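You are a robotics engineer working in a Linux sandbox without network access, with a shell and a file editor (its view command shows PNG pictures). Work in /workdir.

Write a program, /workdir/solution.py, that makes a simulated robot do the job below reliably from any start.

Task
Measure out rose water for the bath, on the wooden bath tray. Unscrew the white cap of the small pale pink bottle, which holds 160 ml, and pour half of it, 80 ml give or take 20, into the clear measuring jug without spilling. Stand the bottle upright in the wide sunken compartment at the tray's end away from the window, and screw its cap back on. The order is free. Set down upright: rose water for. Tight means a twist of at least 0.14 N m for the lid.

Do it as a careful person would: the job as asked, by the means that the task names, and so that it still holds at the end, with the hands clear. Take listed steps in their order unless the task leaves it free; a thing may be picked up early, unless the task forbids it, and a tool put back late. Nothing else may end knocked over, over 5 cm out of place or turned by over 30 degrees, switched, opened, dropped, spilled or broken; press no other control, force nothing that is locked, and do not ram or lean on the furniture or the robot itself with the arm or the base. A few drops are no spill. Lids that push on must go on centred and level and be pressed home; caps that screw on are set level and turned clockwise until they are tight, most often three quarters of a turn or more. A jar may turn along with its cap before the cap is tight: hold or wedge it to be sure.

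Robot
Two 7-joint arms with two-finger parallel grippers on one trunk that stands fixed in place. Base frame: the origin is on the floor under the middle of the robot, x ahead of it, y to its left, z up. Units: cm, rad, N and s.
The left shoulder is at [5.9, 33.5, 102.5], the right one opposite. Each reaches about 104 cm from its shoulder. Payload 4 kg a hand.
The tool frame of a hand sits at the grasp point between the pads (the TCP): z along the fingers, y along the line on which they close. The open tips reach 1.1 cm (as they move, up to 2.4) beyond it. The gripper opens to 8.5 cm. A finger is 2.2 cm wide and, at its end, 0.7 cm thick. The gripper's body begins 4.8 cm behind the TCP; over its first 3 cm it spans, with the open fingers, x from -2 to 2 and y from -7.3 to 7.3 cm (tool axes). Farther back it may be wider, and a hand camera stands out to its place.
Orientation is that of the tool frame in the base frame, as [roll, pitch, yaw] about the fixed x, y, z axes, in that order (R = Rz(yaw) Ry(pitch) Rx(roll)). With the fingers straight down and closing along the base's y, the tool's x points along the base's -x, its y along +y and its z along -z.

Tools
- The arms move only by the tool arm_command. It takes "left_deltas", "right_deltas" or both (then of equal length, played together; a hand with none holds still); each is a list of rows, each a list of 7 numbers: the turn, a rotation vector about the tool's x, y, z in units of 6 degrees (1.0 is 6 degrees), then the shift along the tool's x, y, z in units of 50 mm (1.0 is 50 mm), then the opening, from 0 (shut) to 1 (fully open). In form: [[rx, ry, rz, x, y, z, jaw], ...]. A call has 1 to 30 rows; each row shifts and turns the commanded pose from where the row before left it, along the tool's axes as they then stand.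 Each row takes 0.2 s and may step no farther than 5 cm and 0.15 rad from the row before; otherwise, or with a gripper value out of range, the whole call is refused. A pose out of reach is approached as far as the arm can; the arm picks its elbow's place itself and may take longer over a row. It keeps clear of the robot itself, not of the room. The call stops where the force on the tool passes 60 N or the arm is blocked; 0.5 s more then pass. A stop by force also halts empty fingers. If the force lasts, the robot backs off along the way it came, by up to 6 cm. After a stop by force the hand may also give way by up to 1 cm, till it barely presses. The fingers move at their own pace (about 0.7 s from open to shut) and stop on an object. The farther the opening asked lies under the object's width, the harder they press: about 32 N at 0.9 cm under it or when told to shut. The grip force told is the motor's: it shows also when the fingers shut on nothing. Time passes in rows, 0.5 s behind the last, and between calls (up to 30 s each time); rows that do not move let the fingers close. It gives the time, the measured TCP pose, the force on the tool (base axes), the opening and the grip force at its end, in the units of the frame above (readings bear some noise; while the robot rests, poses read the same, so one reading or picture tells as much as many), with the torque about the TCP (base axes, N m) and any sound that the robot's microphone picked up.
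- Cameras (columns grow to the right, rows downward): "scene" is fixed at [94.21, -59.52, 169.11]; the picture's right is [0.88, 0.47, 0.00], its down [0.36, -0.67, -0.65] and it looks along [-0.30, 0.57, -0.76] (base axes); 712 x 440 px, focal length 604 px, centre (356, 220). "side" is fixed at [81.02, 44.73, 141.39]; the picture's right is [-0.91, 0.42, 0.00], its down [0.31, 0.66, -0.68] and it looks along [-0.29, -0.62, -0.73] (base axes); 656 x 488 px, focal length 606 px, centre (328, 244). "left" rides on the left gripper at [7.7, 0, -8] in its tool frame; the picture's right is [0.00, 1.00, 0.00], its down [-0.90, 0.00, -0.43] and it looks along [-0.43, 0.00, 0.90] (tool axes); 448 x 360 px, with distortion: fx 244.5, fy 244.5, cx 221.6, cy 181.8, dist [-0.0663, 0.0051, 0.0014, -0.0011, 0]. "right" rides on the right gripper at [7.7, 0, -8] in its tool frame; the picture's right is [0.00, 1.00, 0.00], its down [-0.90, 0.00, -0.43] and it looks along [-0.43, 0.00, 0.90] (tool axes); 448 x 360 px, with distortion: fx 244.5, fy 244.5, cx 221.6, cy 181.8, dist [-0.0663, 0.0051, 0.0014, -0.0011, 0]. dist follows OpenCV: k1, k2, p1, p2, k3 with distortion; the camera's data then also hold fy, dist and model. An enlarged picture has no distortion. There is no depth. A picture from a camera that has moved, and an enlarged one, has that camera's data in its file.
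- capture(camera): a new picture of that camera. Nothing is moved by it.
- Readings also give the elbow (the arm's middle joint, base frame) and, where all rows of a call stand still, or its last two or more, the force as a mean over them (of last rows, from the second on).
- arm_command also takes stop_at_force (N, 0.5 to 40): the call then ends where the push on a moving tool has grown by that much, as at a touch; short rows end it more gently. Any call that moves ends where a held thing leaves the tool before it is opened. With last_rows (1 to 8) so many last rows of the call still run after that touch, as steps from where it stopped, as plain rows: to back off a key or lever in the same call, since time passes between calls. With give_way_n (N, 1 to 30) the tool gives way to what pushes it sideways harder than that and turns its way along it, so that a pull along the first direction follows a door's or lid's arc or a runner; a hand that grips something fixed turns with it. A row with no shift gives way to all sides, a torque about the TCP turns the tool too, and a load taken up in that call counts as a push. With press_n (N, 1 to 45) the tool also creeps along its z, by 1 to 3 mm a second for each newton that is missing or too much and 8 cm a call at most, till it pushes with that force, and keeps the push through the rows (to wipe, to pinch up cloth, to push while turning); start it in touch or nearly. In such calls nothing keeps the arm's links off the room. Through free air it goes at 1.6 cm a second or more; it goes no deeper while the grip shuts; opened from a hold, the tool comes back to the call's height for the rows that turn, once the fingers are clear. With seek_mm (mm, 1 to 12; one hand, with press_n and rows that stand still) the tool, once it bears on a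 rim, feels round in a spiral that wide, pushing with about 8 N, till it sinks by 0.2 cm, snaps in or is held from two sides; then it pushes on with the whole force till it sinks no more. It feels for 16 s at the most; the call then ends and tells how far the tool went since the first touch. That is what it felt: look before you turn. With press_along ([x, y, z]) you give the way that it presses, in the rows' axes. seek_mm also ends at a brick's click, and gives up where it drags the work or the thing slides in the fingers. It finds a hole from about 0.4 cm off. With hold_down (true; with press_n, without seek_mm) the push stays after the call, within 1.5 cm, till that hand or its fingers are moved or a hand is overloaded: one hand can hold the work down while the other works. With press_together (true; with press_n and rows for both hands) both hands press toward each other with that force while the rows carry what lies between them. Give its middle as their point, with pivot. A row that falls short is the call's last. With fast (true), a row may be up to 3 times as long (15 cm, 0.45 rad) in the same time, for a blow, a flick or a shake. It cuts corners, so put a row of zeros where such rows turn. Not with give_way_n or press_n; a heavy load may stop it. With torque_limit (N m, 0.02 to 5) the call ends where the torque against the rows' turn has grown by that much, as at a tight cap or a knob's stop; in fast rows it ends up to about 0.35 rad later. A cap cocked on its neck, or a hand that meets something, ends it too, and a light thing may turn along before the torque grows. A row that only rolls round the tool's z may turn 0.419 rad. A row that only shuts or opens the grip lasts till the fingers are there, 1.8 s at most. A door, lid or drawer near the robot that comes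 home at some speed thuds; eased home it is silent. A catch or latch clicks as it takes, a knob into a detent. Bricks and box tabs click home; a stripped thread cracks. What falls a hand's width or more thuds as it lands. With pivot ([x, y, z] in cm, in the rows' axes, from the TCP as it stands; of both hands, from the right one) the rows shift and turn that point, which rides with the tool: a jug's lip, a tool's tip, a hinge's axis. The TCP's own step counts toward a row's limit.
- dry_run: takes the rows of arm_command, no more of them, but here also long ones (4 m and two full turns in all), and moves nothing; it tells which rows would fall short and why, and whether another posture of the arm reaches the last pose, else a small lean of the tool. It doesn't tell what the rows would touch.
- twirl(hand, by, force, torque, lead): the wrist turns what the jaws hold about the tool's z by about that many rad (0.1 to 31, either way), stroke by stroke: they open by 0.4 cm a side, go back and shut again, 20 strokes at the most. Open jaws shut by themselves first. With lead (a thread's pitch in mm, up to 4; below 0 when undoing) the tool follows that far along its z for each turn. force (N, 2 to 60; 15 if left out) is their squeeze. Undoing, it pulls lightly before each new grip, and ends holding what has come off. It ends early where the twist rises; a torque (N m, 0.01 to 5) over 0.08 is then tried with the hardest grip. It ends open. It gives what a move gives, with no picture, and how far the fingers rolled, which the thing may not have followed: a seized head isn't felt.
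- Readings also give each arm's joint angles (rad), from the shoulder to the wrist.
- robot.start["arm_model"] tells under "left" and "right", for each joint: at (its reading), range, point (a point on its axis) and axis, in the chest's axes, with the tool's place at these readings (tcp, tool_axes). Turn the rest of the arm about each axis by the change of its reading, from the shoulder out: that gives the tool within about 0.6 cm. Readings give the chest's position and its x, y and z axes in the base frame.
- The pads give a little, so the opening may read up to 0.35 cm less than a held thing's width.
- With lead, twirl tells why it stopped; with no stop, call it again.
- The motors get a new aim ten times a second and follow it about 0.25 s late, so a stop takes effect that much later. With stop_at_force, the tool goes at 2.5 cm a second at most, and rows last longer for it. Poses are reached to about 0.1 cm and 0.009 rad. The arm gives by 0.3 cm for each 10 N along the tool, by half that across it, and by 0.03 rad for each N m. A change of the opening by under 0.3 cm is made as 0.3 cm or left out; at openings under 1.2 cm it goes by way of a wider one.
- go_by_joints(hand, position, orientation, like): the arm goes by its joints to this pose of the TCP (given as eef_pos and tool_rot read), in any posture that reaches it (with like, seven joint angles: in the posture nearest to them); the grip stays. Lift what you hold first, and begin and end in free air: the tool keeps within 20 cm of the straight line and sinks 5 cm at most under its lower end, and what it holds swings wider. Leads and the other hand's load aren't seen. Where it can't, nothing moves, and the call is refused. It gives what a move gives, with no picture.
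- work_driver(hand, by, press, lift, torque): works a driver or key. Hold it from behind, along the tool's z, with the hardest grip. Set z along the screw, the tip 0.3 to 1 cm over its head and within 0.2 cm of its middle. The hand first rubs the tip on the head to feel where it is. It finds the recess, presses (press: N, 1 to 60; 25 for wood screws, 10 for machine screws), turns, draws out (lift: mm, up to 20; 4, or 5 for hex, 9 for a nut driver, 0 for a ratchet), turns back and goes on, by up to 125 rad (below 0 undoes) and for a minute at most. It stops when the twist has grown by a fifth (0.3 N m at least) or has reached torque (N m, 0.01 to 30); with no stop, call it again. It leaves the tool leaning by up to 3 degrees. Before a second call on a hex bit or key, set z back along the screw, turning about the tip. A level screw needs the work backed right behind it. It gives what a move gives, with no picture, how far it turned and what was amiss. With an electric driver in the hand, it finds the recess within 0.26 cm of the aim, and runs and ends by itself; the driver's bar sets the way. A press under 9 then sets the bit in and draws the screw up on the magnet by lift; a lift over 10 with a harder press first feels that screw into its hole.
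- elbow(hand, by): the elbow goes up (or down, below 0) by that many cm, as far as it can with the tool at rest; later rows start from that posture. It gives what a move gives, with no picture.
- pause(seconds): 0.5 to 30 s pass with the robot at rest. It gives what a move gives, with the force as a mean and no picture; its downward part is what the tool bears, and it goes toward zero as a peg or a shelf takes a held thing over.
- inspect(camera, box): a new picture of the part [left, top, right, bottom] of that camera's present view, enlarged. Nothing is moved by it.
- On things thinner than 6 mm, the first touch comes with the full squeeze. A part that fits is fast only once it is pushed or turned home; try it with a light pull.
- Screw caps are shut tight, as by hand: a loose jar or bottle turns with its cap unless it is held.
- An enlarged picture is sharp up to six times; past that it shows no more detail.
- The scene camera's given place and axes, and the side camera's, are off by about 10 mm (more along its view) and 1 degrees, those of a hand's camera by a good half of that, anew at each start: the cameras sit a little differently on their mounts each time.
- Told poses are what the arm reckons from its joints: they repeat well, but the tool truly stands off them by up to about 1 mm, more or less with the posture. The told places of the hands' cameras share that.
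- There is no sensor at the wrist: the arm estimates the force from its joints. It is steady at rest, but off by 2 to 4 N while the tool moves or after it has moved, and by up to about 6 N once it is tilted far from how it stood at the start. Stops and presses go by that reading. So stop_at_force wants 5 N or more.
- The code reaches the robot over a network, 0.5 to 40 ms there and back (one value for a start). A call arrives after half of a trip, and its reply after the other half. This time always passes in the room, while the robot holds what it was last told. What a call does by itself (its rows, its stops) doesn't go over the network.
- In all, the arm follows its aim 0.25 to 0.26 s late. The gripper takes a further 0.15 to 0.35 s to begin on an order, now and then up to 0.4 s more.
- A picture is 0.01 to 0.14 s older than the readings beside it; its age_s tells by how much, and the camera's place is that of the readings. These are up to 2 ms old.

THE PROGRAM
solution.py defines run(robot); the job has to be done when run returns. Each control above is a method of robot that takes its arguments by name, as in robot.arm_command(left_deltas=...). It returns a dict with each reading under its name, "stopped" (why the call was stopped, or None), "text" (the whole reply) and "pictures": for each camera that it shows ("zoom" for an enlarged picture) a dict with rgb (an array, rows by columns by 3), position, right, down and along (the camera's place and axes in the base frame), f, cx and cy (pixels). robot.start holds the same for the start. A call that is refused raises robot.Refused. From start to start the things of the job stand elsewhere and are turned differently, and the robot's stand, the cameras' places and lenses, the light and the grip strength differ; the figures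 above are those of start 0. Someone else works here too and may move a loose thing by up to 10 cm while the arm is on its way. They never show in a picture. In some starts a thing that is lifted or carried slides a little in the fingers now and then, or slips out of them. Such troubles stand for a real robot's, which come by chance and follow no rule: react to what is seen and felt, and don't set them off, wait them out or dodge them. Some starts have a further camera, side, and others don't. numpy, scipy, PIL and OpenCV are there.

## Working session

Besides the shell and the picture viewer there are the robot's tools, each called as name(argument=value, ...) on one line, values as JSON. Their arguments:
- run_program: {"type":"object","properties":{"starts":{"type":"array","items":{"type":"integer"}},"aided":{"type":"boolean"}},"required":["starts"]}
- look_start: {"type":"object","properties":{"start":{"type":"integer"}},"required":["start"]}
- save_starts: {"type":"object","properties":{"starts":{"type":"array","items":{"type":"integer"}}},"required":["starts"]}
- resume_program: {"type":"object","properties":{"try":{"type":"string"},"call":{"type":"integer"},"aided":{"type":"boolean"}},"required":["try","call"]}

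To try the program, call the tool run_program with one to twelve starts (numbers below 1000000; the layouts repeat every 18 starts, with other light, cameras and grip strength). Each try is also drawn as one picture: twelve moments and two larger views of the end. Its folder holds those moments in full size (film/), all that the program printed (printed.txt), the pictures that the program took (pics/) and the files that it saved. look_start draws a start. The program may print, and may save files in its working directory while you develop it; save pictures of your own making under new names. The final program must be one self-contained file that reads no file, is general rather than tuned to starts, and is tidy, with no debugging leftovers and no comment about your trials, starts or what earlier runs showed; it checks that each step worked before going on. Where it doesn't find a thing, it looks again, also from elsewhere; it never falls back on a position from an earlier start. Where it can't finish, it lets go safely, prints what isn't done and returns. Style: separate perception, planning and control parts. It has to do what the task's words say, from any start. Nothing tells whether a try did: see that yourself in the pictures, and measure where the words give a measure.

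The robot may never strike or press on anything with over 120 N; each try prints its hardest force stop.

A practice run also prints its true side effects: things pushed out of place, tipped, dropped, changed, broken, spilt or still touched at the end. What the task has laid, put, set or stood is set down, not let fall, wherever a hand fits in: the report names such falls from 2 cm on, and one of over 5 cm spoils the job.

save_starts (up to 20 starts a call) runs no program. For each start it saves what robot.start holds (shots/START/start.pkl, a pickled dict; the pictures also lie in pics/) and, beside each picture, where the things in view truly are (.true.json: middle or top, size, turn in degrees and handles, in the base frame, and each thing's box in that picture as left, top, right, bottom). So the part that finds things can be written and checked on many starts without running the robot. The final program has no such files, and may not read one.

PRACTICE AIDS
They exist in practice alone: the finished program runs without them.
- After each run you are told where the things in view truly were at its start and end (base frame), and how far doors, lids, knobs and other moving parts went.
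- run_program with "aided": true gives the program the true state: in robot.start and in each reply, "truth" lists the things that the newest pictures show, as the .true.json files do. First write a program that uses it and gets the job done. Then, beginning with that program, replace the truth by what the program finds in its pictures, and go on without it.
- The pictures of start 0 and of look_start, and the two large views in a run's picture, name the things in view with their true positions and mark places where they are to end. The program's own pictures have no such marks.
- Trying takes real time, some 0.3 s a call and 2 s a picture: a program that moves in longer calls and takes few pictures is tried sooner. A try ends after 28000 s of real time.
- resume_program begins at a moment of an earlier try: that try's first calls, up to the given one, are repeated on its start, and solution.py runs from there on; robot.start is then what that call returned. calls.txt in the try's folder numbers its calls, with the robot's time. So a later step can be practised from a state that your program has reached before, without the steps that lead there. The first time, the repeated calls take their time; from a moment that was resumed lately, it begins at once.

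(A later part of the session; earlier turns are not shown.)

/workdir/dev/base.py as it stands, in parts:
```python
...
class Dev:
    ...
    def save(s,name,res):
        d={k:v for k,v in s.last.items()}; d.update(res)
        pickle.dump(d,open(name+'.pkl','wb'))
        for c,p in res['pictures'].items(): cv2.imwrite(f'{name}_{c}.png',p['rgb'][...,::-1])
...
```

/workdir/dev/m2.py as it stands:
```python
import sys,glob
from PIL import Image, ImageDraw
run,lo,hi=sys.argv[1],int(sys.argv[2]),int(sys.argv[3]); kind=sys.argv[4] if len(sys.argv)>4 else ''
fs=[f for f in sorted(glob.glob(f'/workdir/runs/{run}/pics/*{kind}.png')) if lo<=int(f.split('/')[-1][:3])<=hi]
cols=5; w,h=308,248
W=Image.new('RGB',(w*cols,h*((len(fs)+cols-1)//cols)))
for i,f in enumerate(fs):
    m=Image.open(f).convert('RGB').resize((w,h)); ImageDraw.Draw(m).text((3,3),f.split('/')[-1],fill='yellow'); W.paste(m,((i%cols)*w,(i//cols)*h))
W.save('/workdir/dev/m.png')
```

View /tmp/v.png

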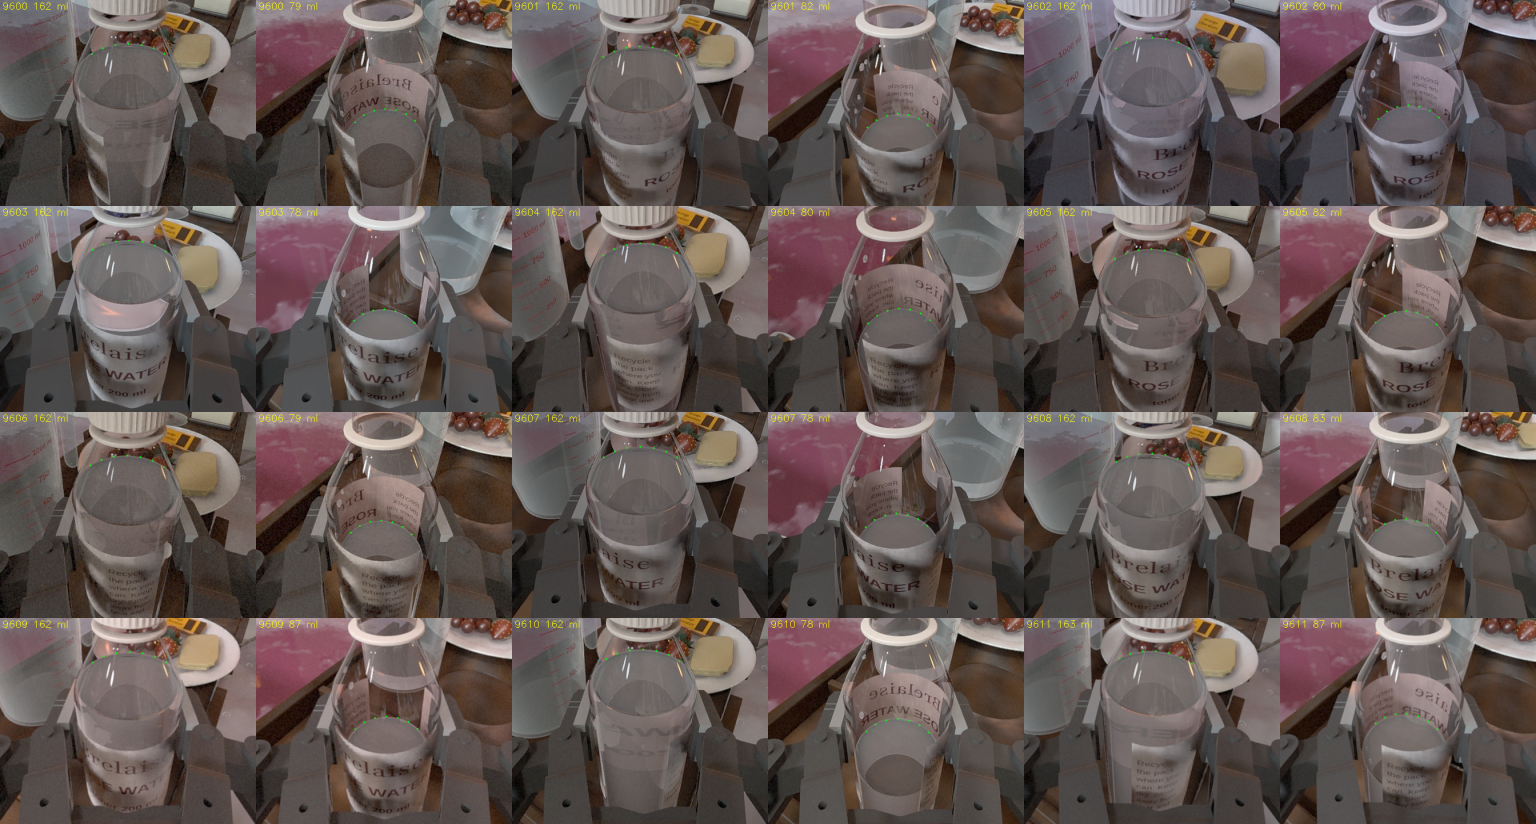

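View /tmp/e.png

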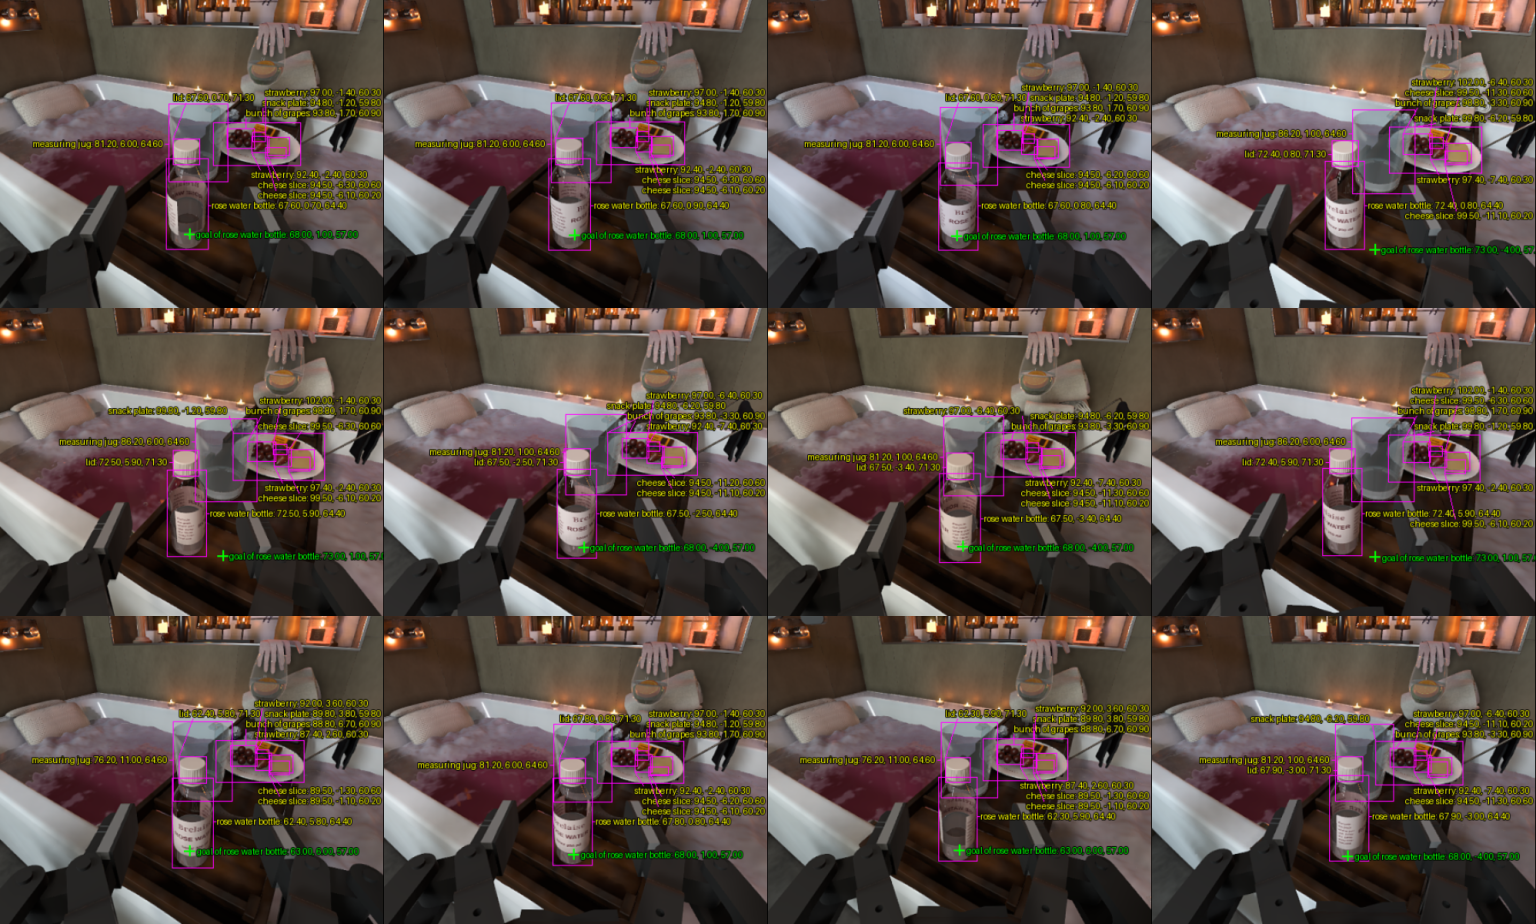

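```bash
cd /workdir; awk '{printf "%s:%s ", $1, substr($4,1,3)}' runs/047_start9601/calls.txt; echo; echo; awk '{printf "%s:%s ", $1, substr($4,1,3)}' runs/046_start8503/calls.txt; echo; python3 dev/m2.py 047_start9601 50 200 zoom; cmp solution.py dev/sol.py && cmp solution.py runs/047_start9601/solution.py && echo "final file = tested file"
```

```text
1:arm 2:go_ 3:cap 4:go_ 5:cap 6:go_ 7:cap 8:go_ 9:cap 10:go_ 11:cap 12:go_ 13:cap 14:go_ 15:cap 16:arm 17:ins 18:cap 19:arm 20:ins 21:arm 22:ins 23:arm 24:arm 25:ins 26:ins 27:arm 28:ins 29:arm 30:ins 31:arm 32:ins 33:arm 34:ins 35:arm 36:ins 37:arm 38:ins 39:arm 40:ins 41:arm 42:ins 43:arm 44:arm 45:ins 46:arm 47:arm 48:ins 49:arm 50:ins 51:arm 52:ins 53:arm 54:ins 55:arm 56:arm 57:ins 58:arm 59:arm 60:ins 61:arm 62:ins 63:arm 64:go_ 65:arm 66:ins 67:arm 68:arm 69:ins 70:arm 71:arm 72:twi 73:arm 74:ins 75:arm 76:arm 77:go_ 78:arm 79:ins 80:arm 81:ins 82:arm 83:ins 84:cap 85:arm 86:arm 87:arm 88:ins 89:arm 90:ins 91:arm 92:ins 93:arm 94:ins 95:arm 96:arm 97:ins 98:arm 99:arm 100:ins 101:ins 102:arm 103:go_ 104:ins 105:arm 106:arm 107:arm 108:arm 109:arm 110:arm 111:arm 112:twi 113:arm 114:arm 115:ins 116:arm 117:arm 118:arm 119:arm 120:ins 121:arm 

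1:arm 2:go_ 3:cap 4:go_ 5:cap 6:go_ 7:cap 8:go_ 9:cap 10:go_ 11:cap 12:go_ 13:cap 14:go_ 15:cap 16:arm 17:ins 18:cap 19:arm 20:ins 21:arm 22:ins 23:arm 24:arm 25:ins 26:ins 27:arm 28:ins 29:arm 30:ins 31:arm 32:ins 33:arm 34:ins 35:arm 36:ins 37:arm 38:ins 39:arm 40:arm 41:ins 42:arm 43:arm 44:ins 45:arm 46:ins 47:arm 48:go_ 49:arm 50:ins 51:arm 52:arm 53:ins 54:arm 55:arm 56:twi 57:arm 58:ins 59:arm 60:arm 61:go_ 62:arm 63:ins 64:arm 65:ins 66:arm 67:ins 68:cap 69:arm 70:arm 71:arm 72:ins 73:arm 74:ins 75:arm 76:ins 77:arm 78:ins 79:arm 80:arm 81:ins 82:arm 83:arm 84:ins 85:ins 86:arm 87:go_ 88:ins 89:arm 90:arm 91:arm 92:arm 93:arm 94:arm 95:arm 96:twi 97:arm 98:arm 99:ins 100:arm 101:arm 102:arm 103:arm 104:ins 105:arm 
final file = tested file
```

View /workdir/dev/m.png

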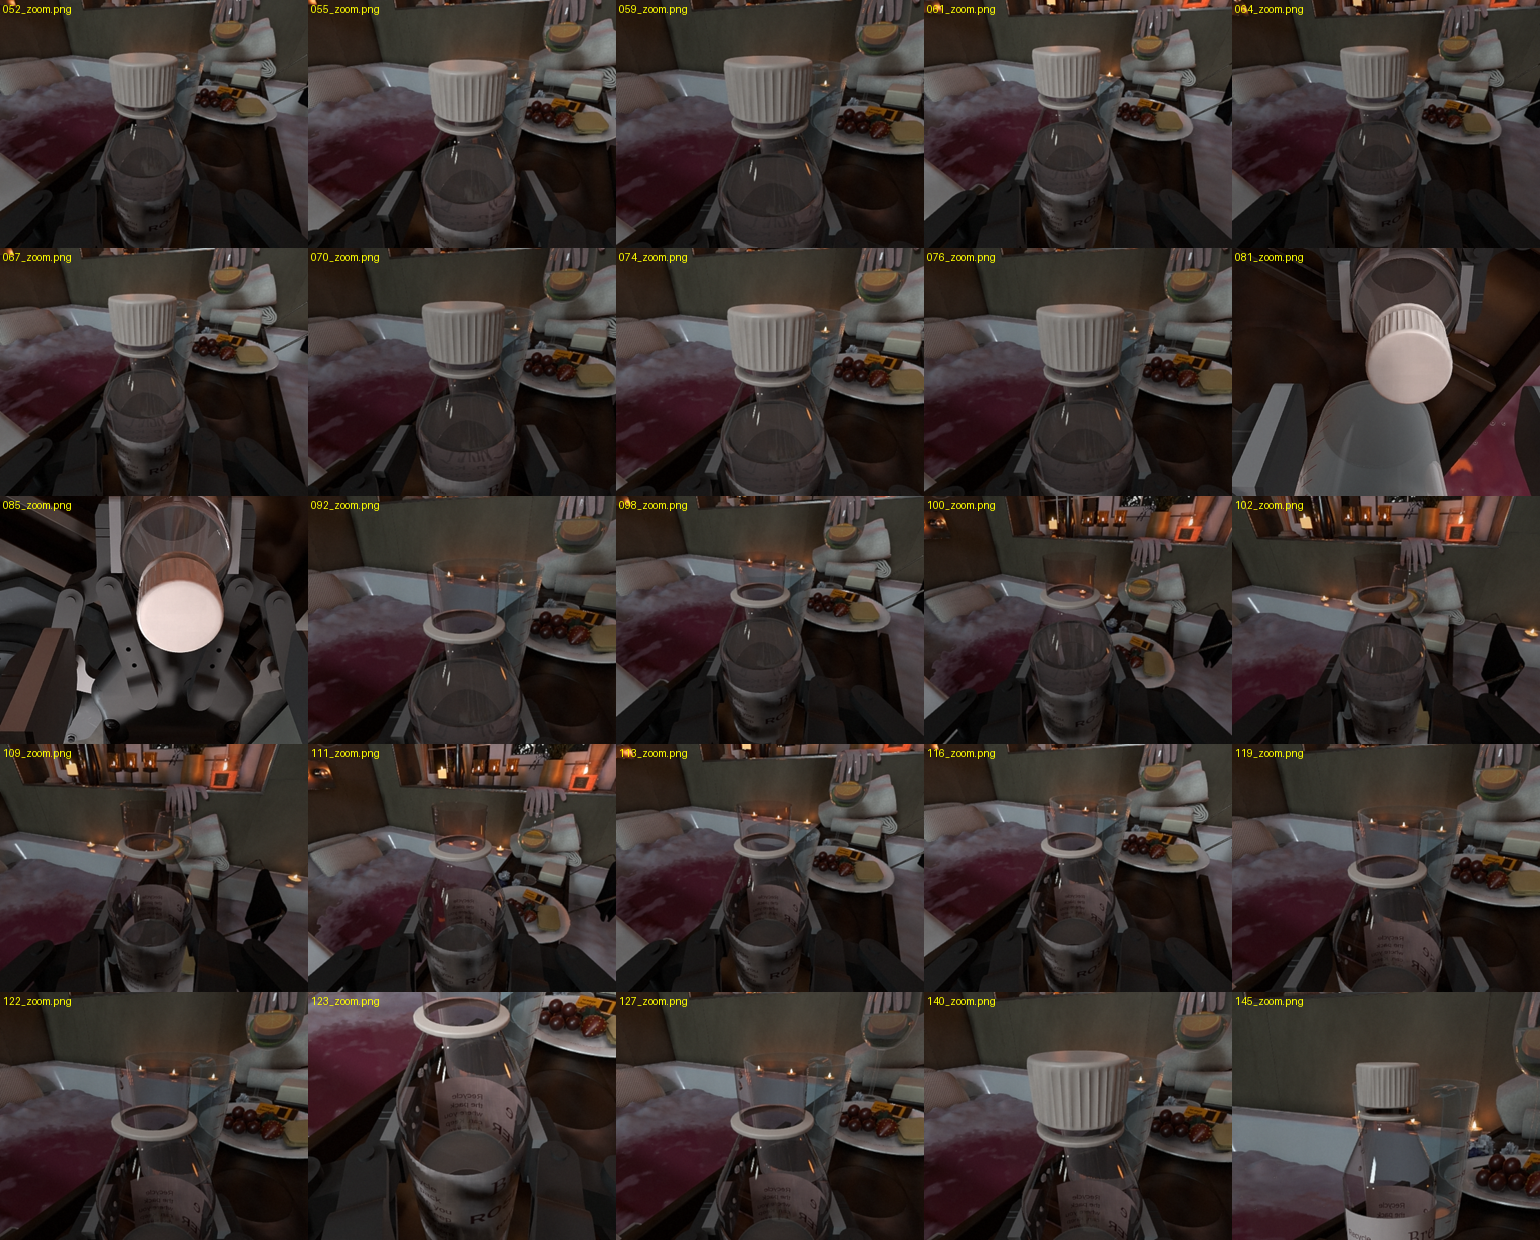

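```bash
cd /workdir; for d in runs/020_* runs/029_* runs/032_* runs/044_* runs/047_*; do t=$(cat $d/printed.txt | tr '\n' ' ' | cut -c1-260); [ "$t" != "Done. " ] && echo "$d: $t"; done; ls -d runs/020_* runs/029_* runs/032_* runs/044_* | wc -l; python3 dev/events.py '020_*' '029_start4100' 2>/dev/null | cut -c1-170 | head -70
```

```text
runs/020_start109: Trouble: the cap did not meet the neck Not done: standing the bottle; screwing the cap on tight 
runs/020_start114: Trouble: the bottle could not be gripped Not done: pouring half of the rose water; standing the bottle 
runs/029_start4100: Trouble: it found no way there; nothing moved Not done: pouring half of the rose water 
runs/032_start5201: Trouble: the level in the bottle could not be read after the pour Not done: pouring half of the rose water 
runs/032_start5202: Trouble: the bottle would not stand level on the tray Not done: pouring half of the rose water; standing the bottle 
runs/032_start5210: Trouble: it found no way there; nothing moved Not done: pouring half of the rose water; standing the bottle 
runs/044_start7401: Trouble: the bottle would not stand level on the tray Not done: pouring half of the rose water 
48
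```

```bash
cd /workdir; python3 - <<'E'
from PIL import Image
ims=[Image.open(f'runs/{r}/film.png').convert('RGB').crop((0,600,1280,1000)) for r in ('020_start109','020_start114')]
W=Image.new('RGB',(1280,800))
for i,m in enumerate(ims): W.paste(m,(0,400*i))
W.save('dev/m.png')
E
```

```text
(no output)
```

View /workdir/dev/m.png

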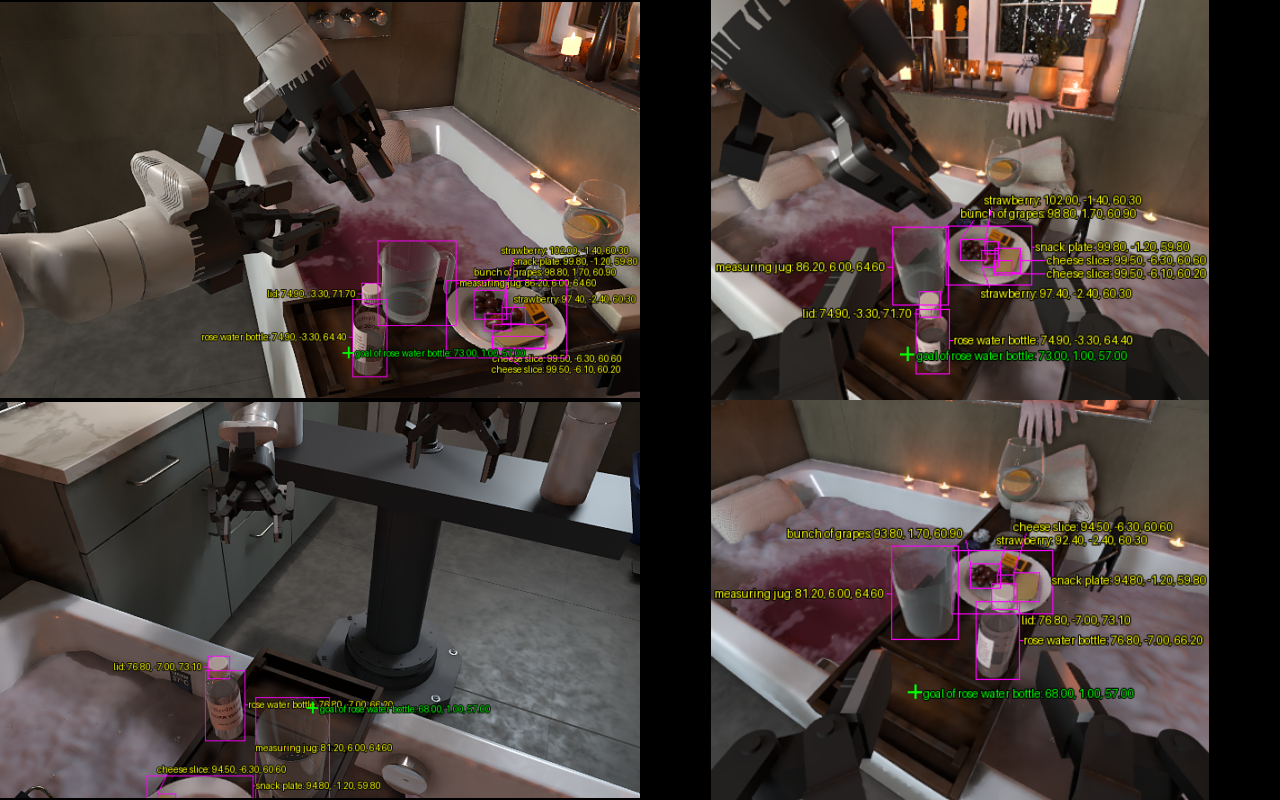

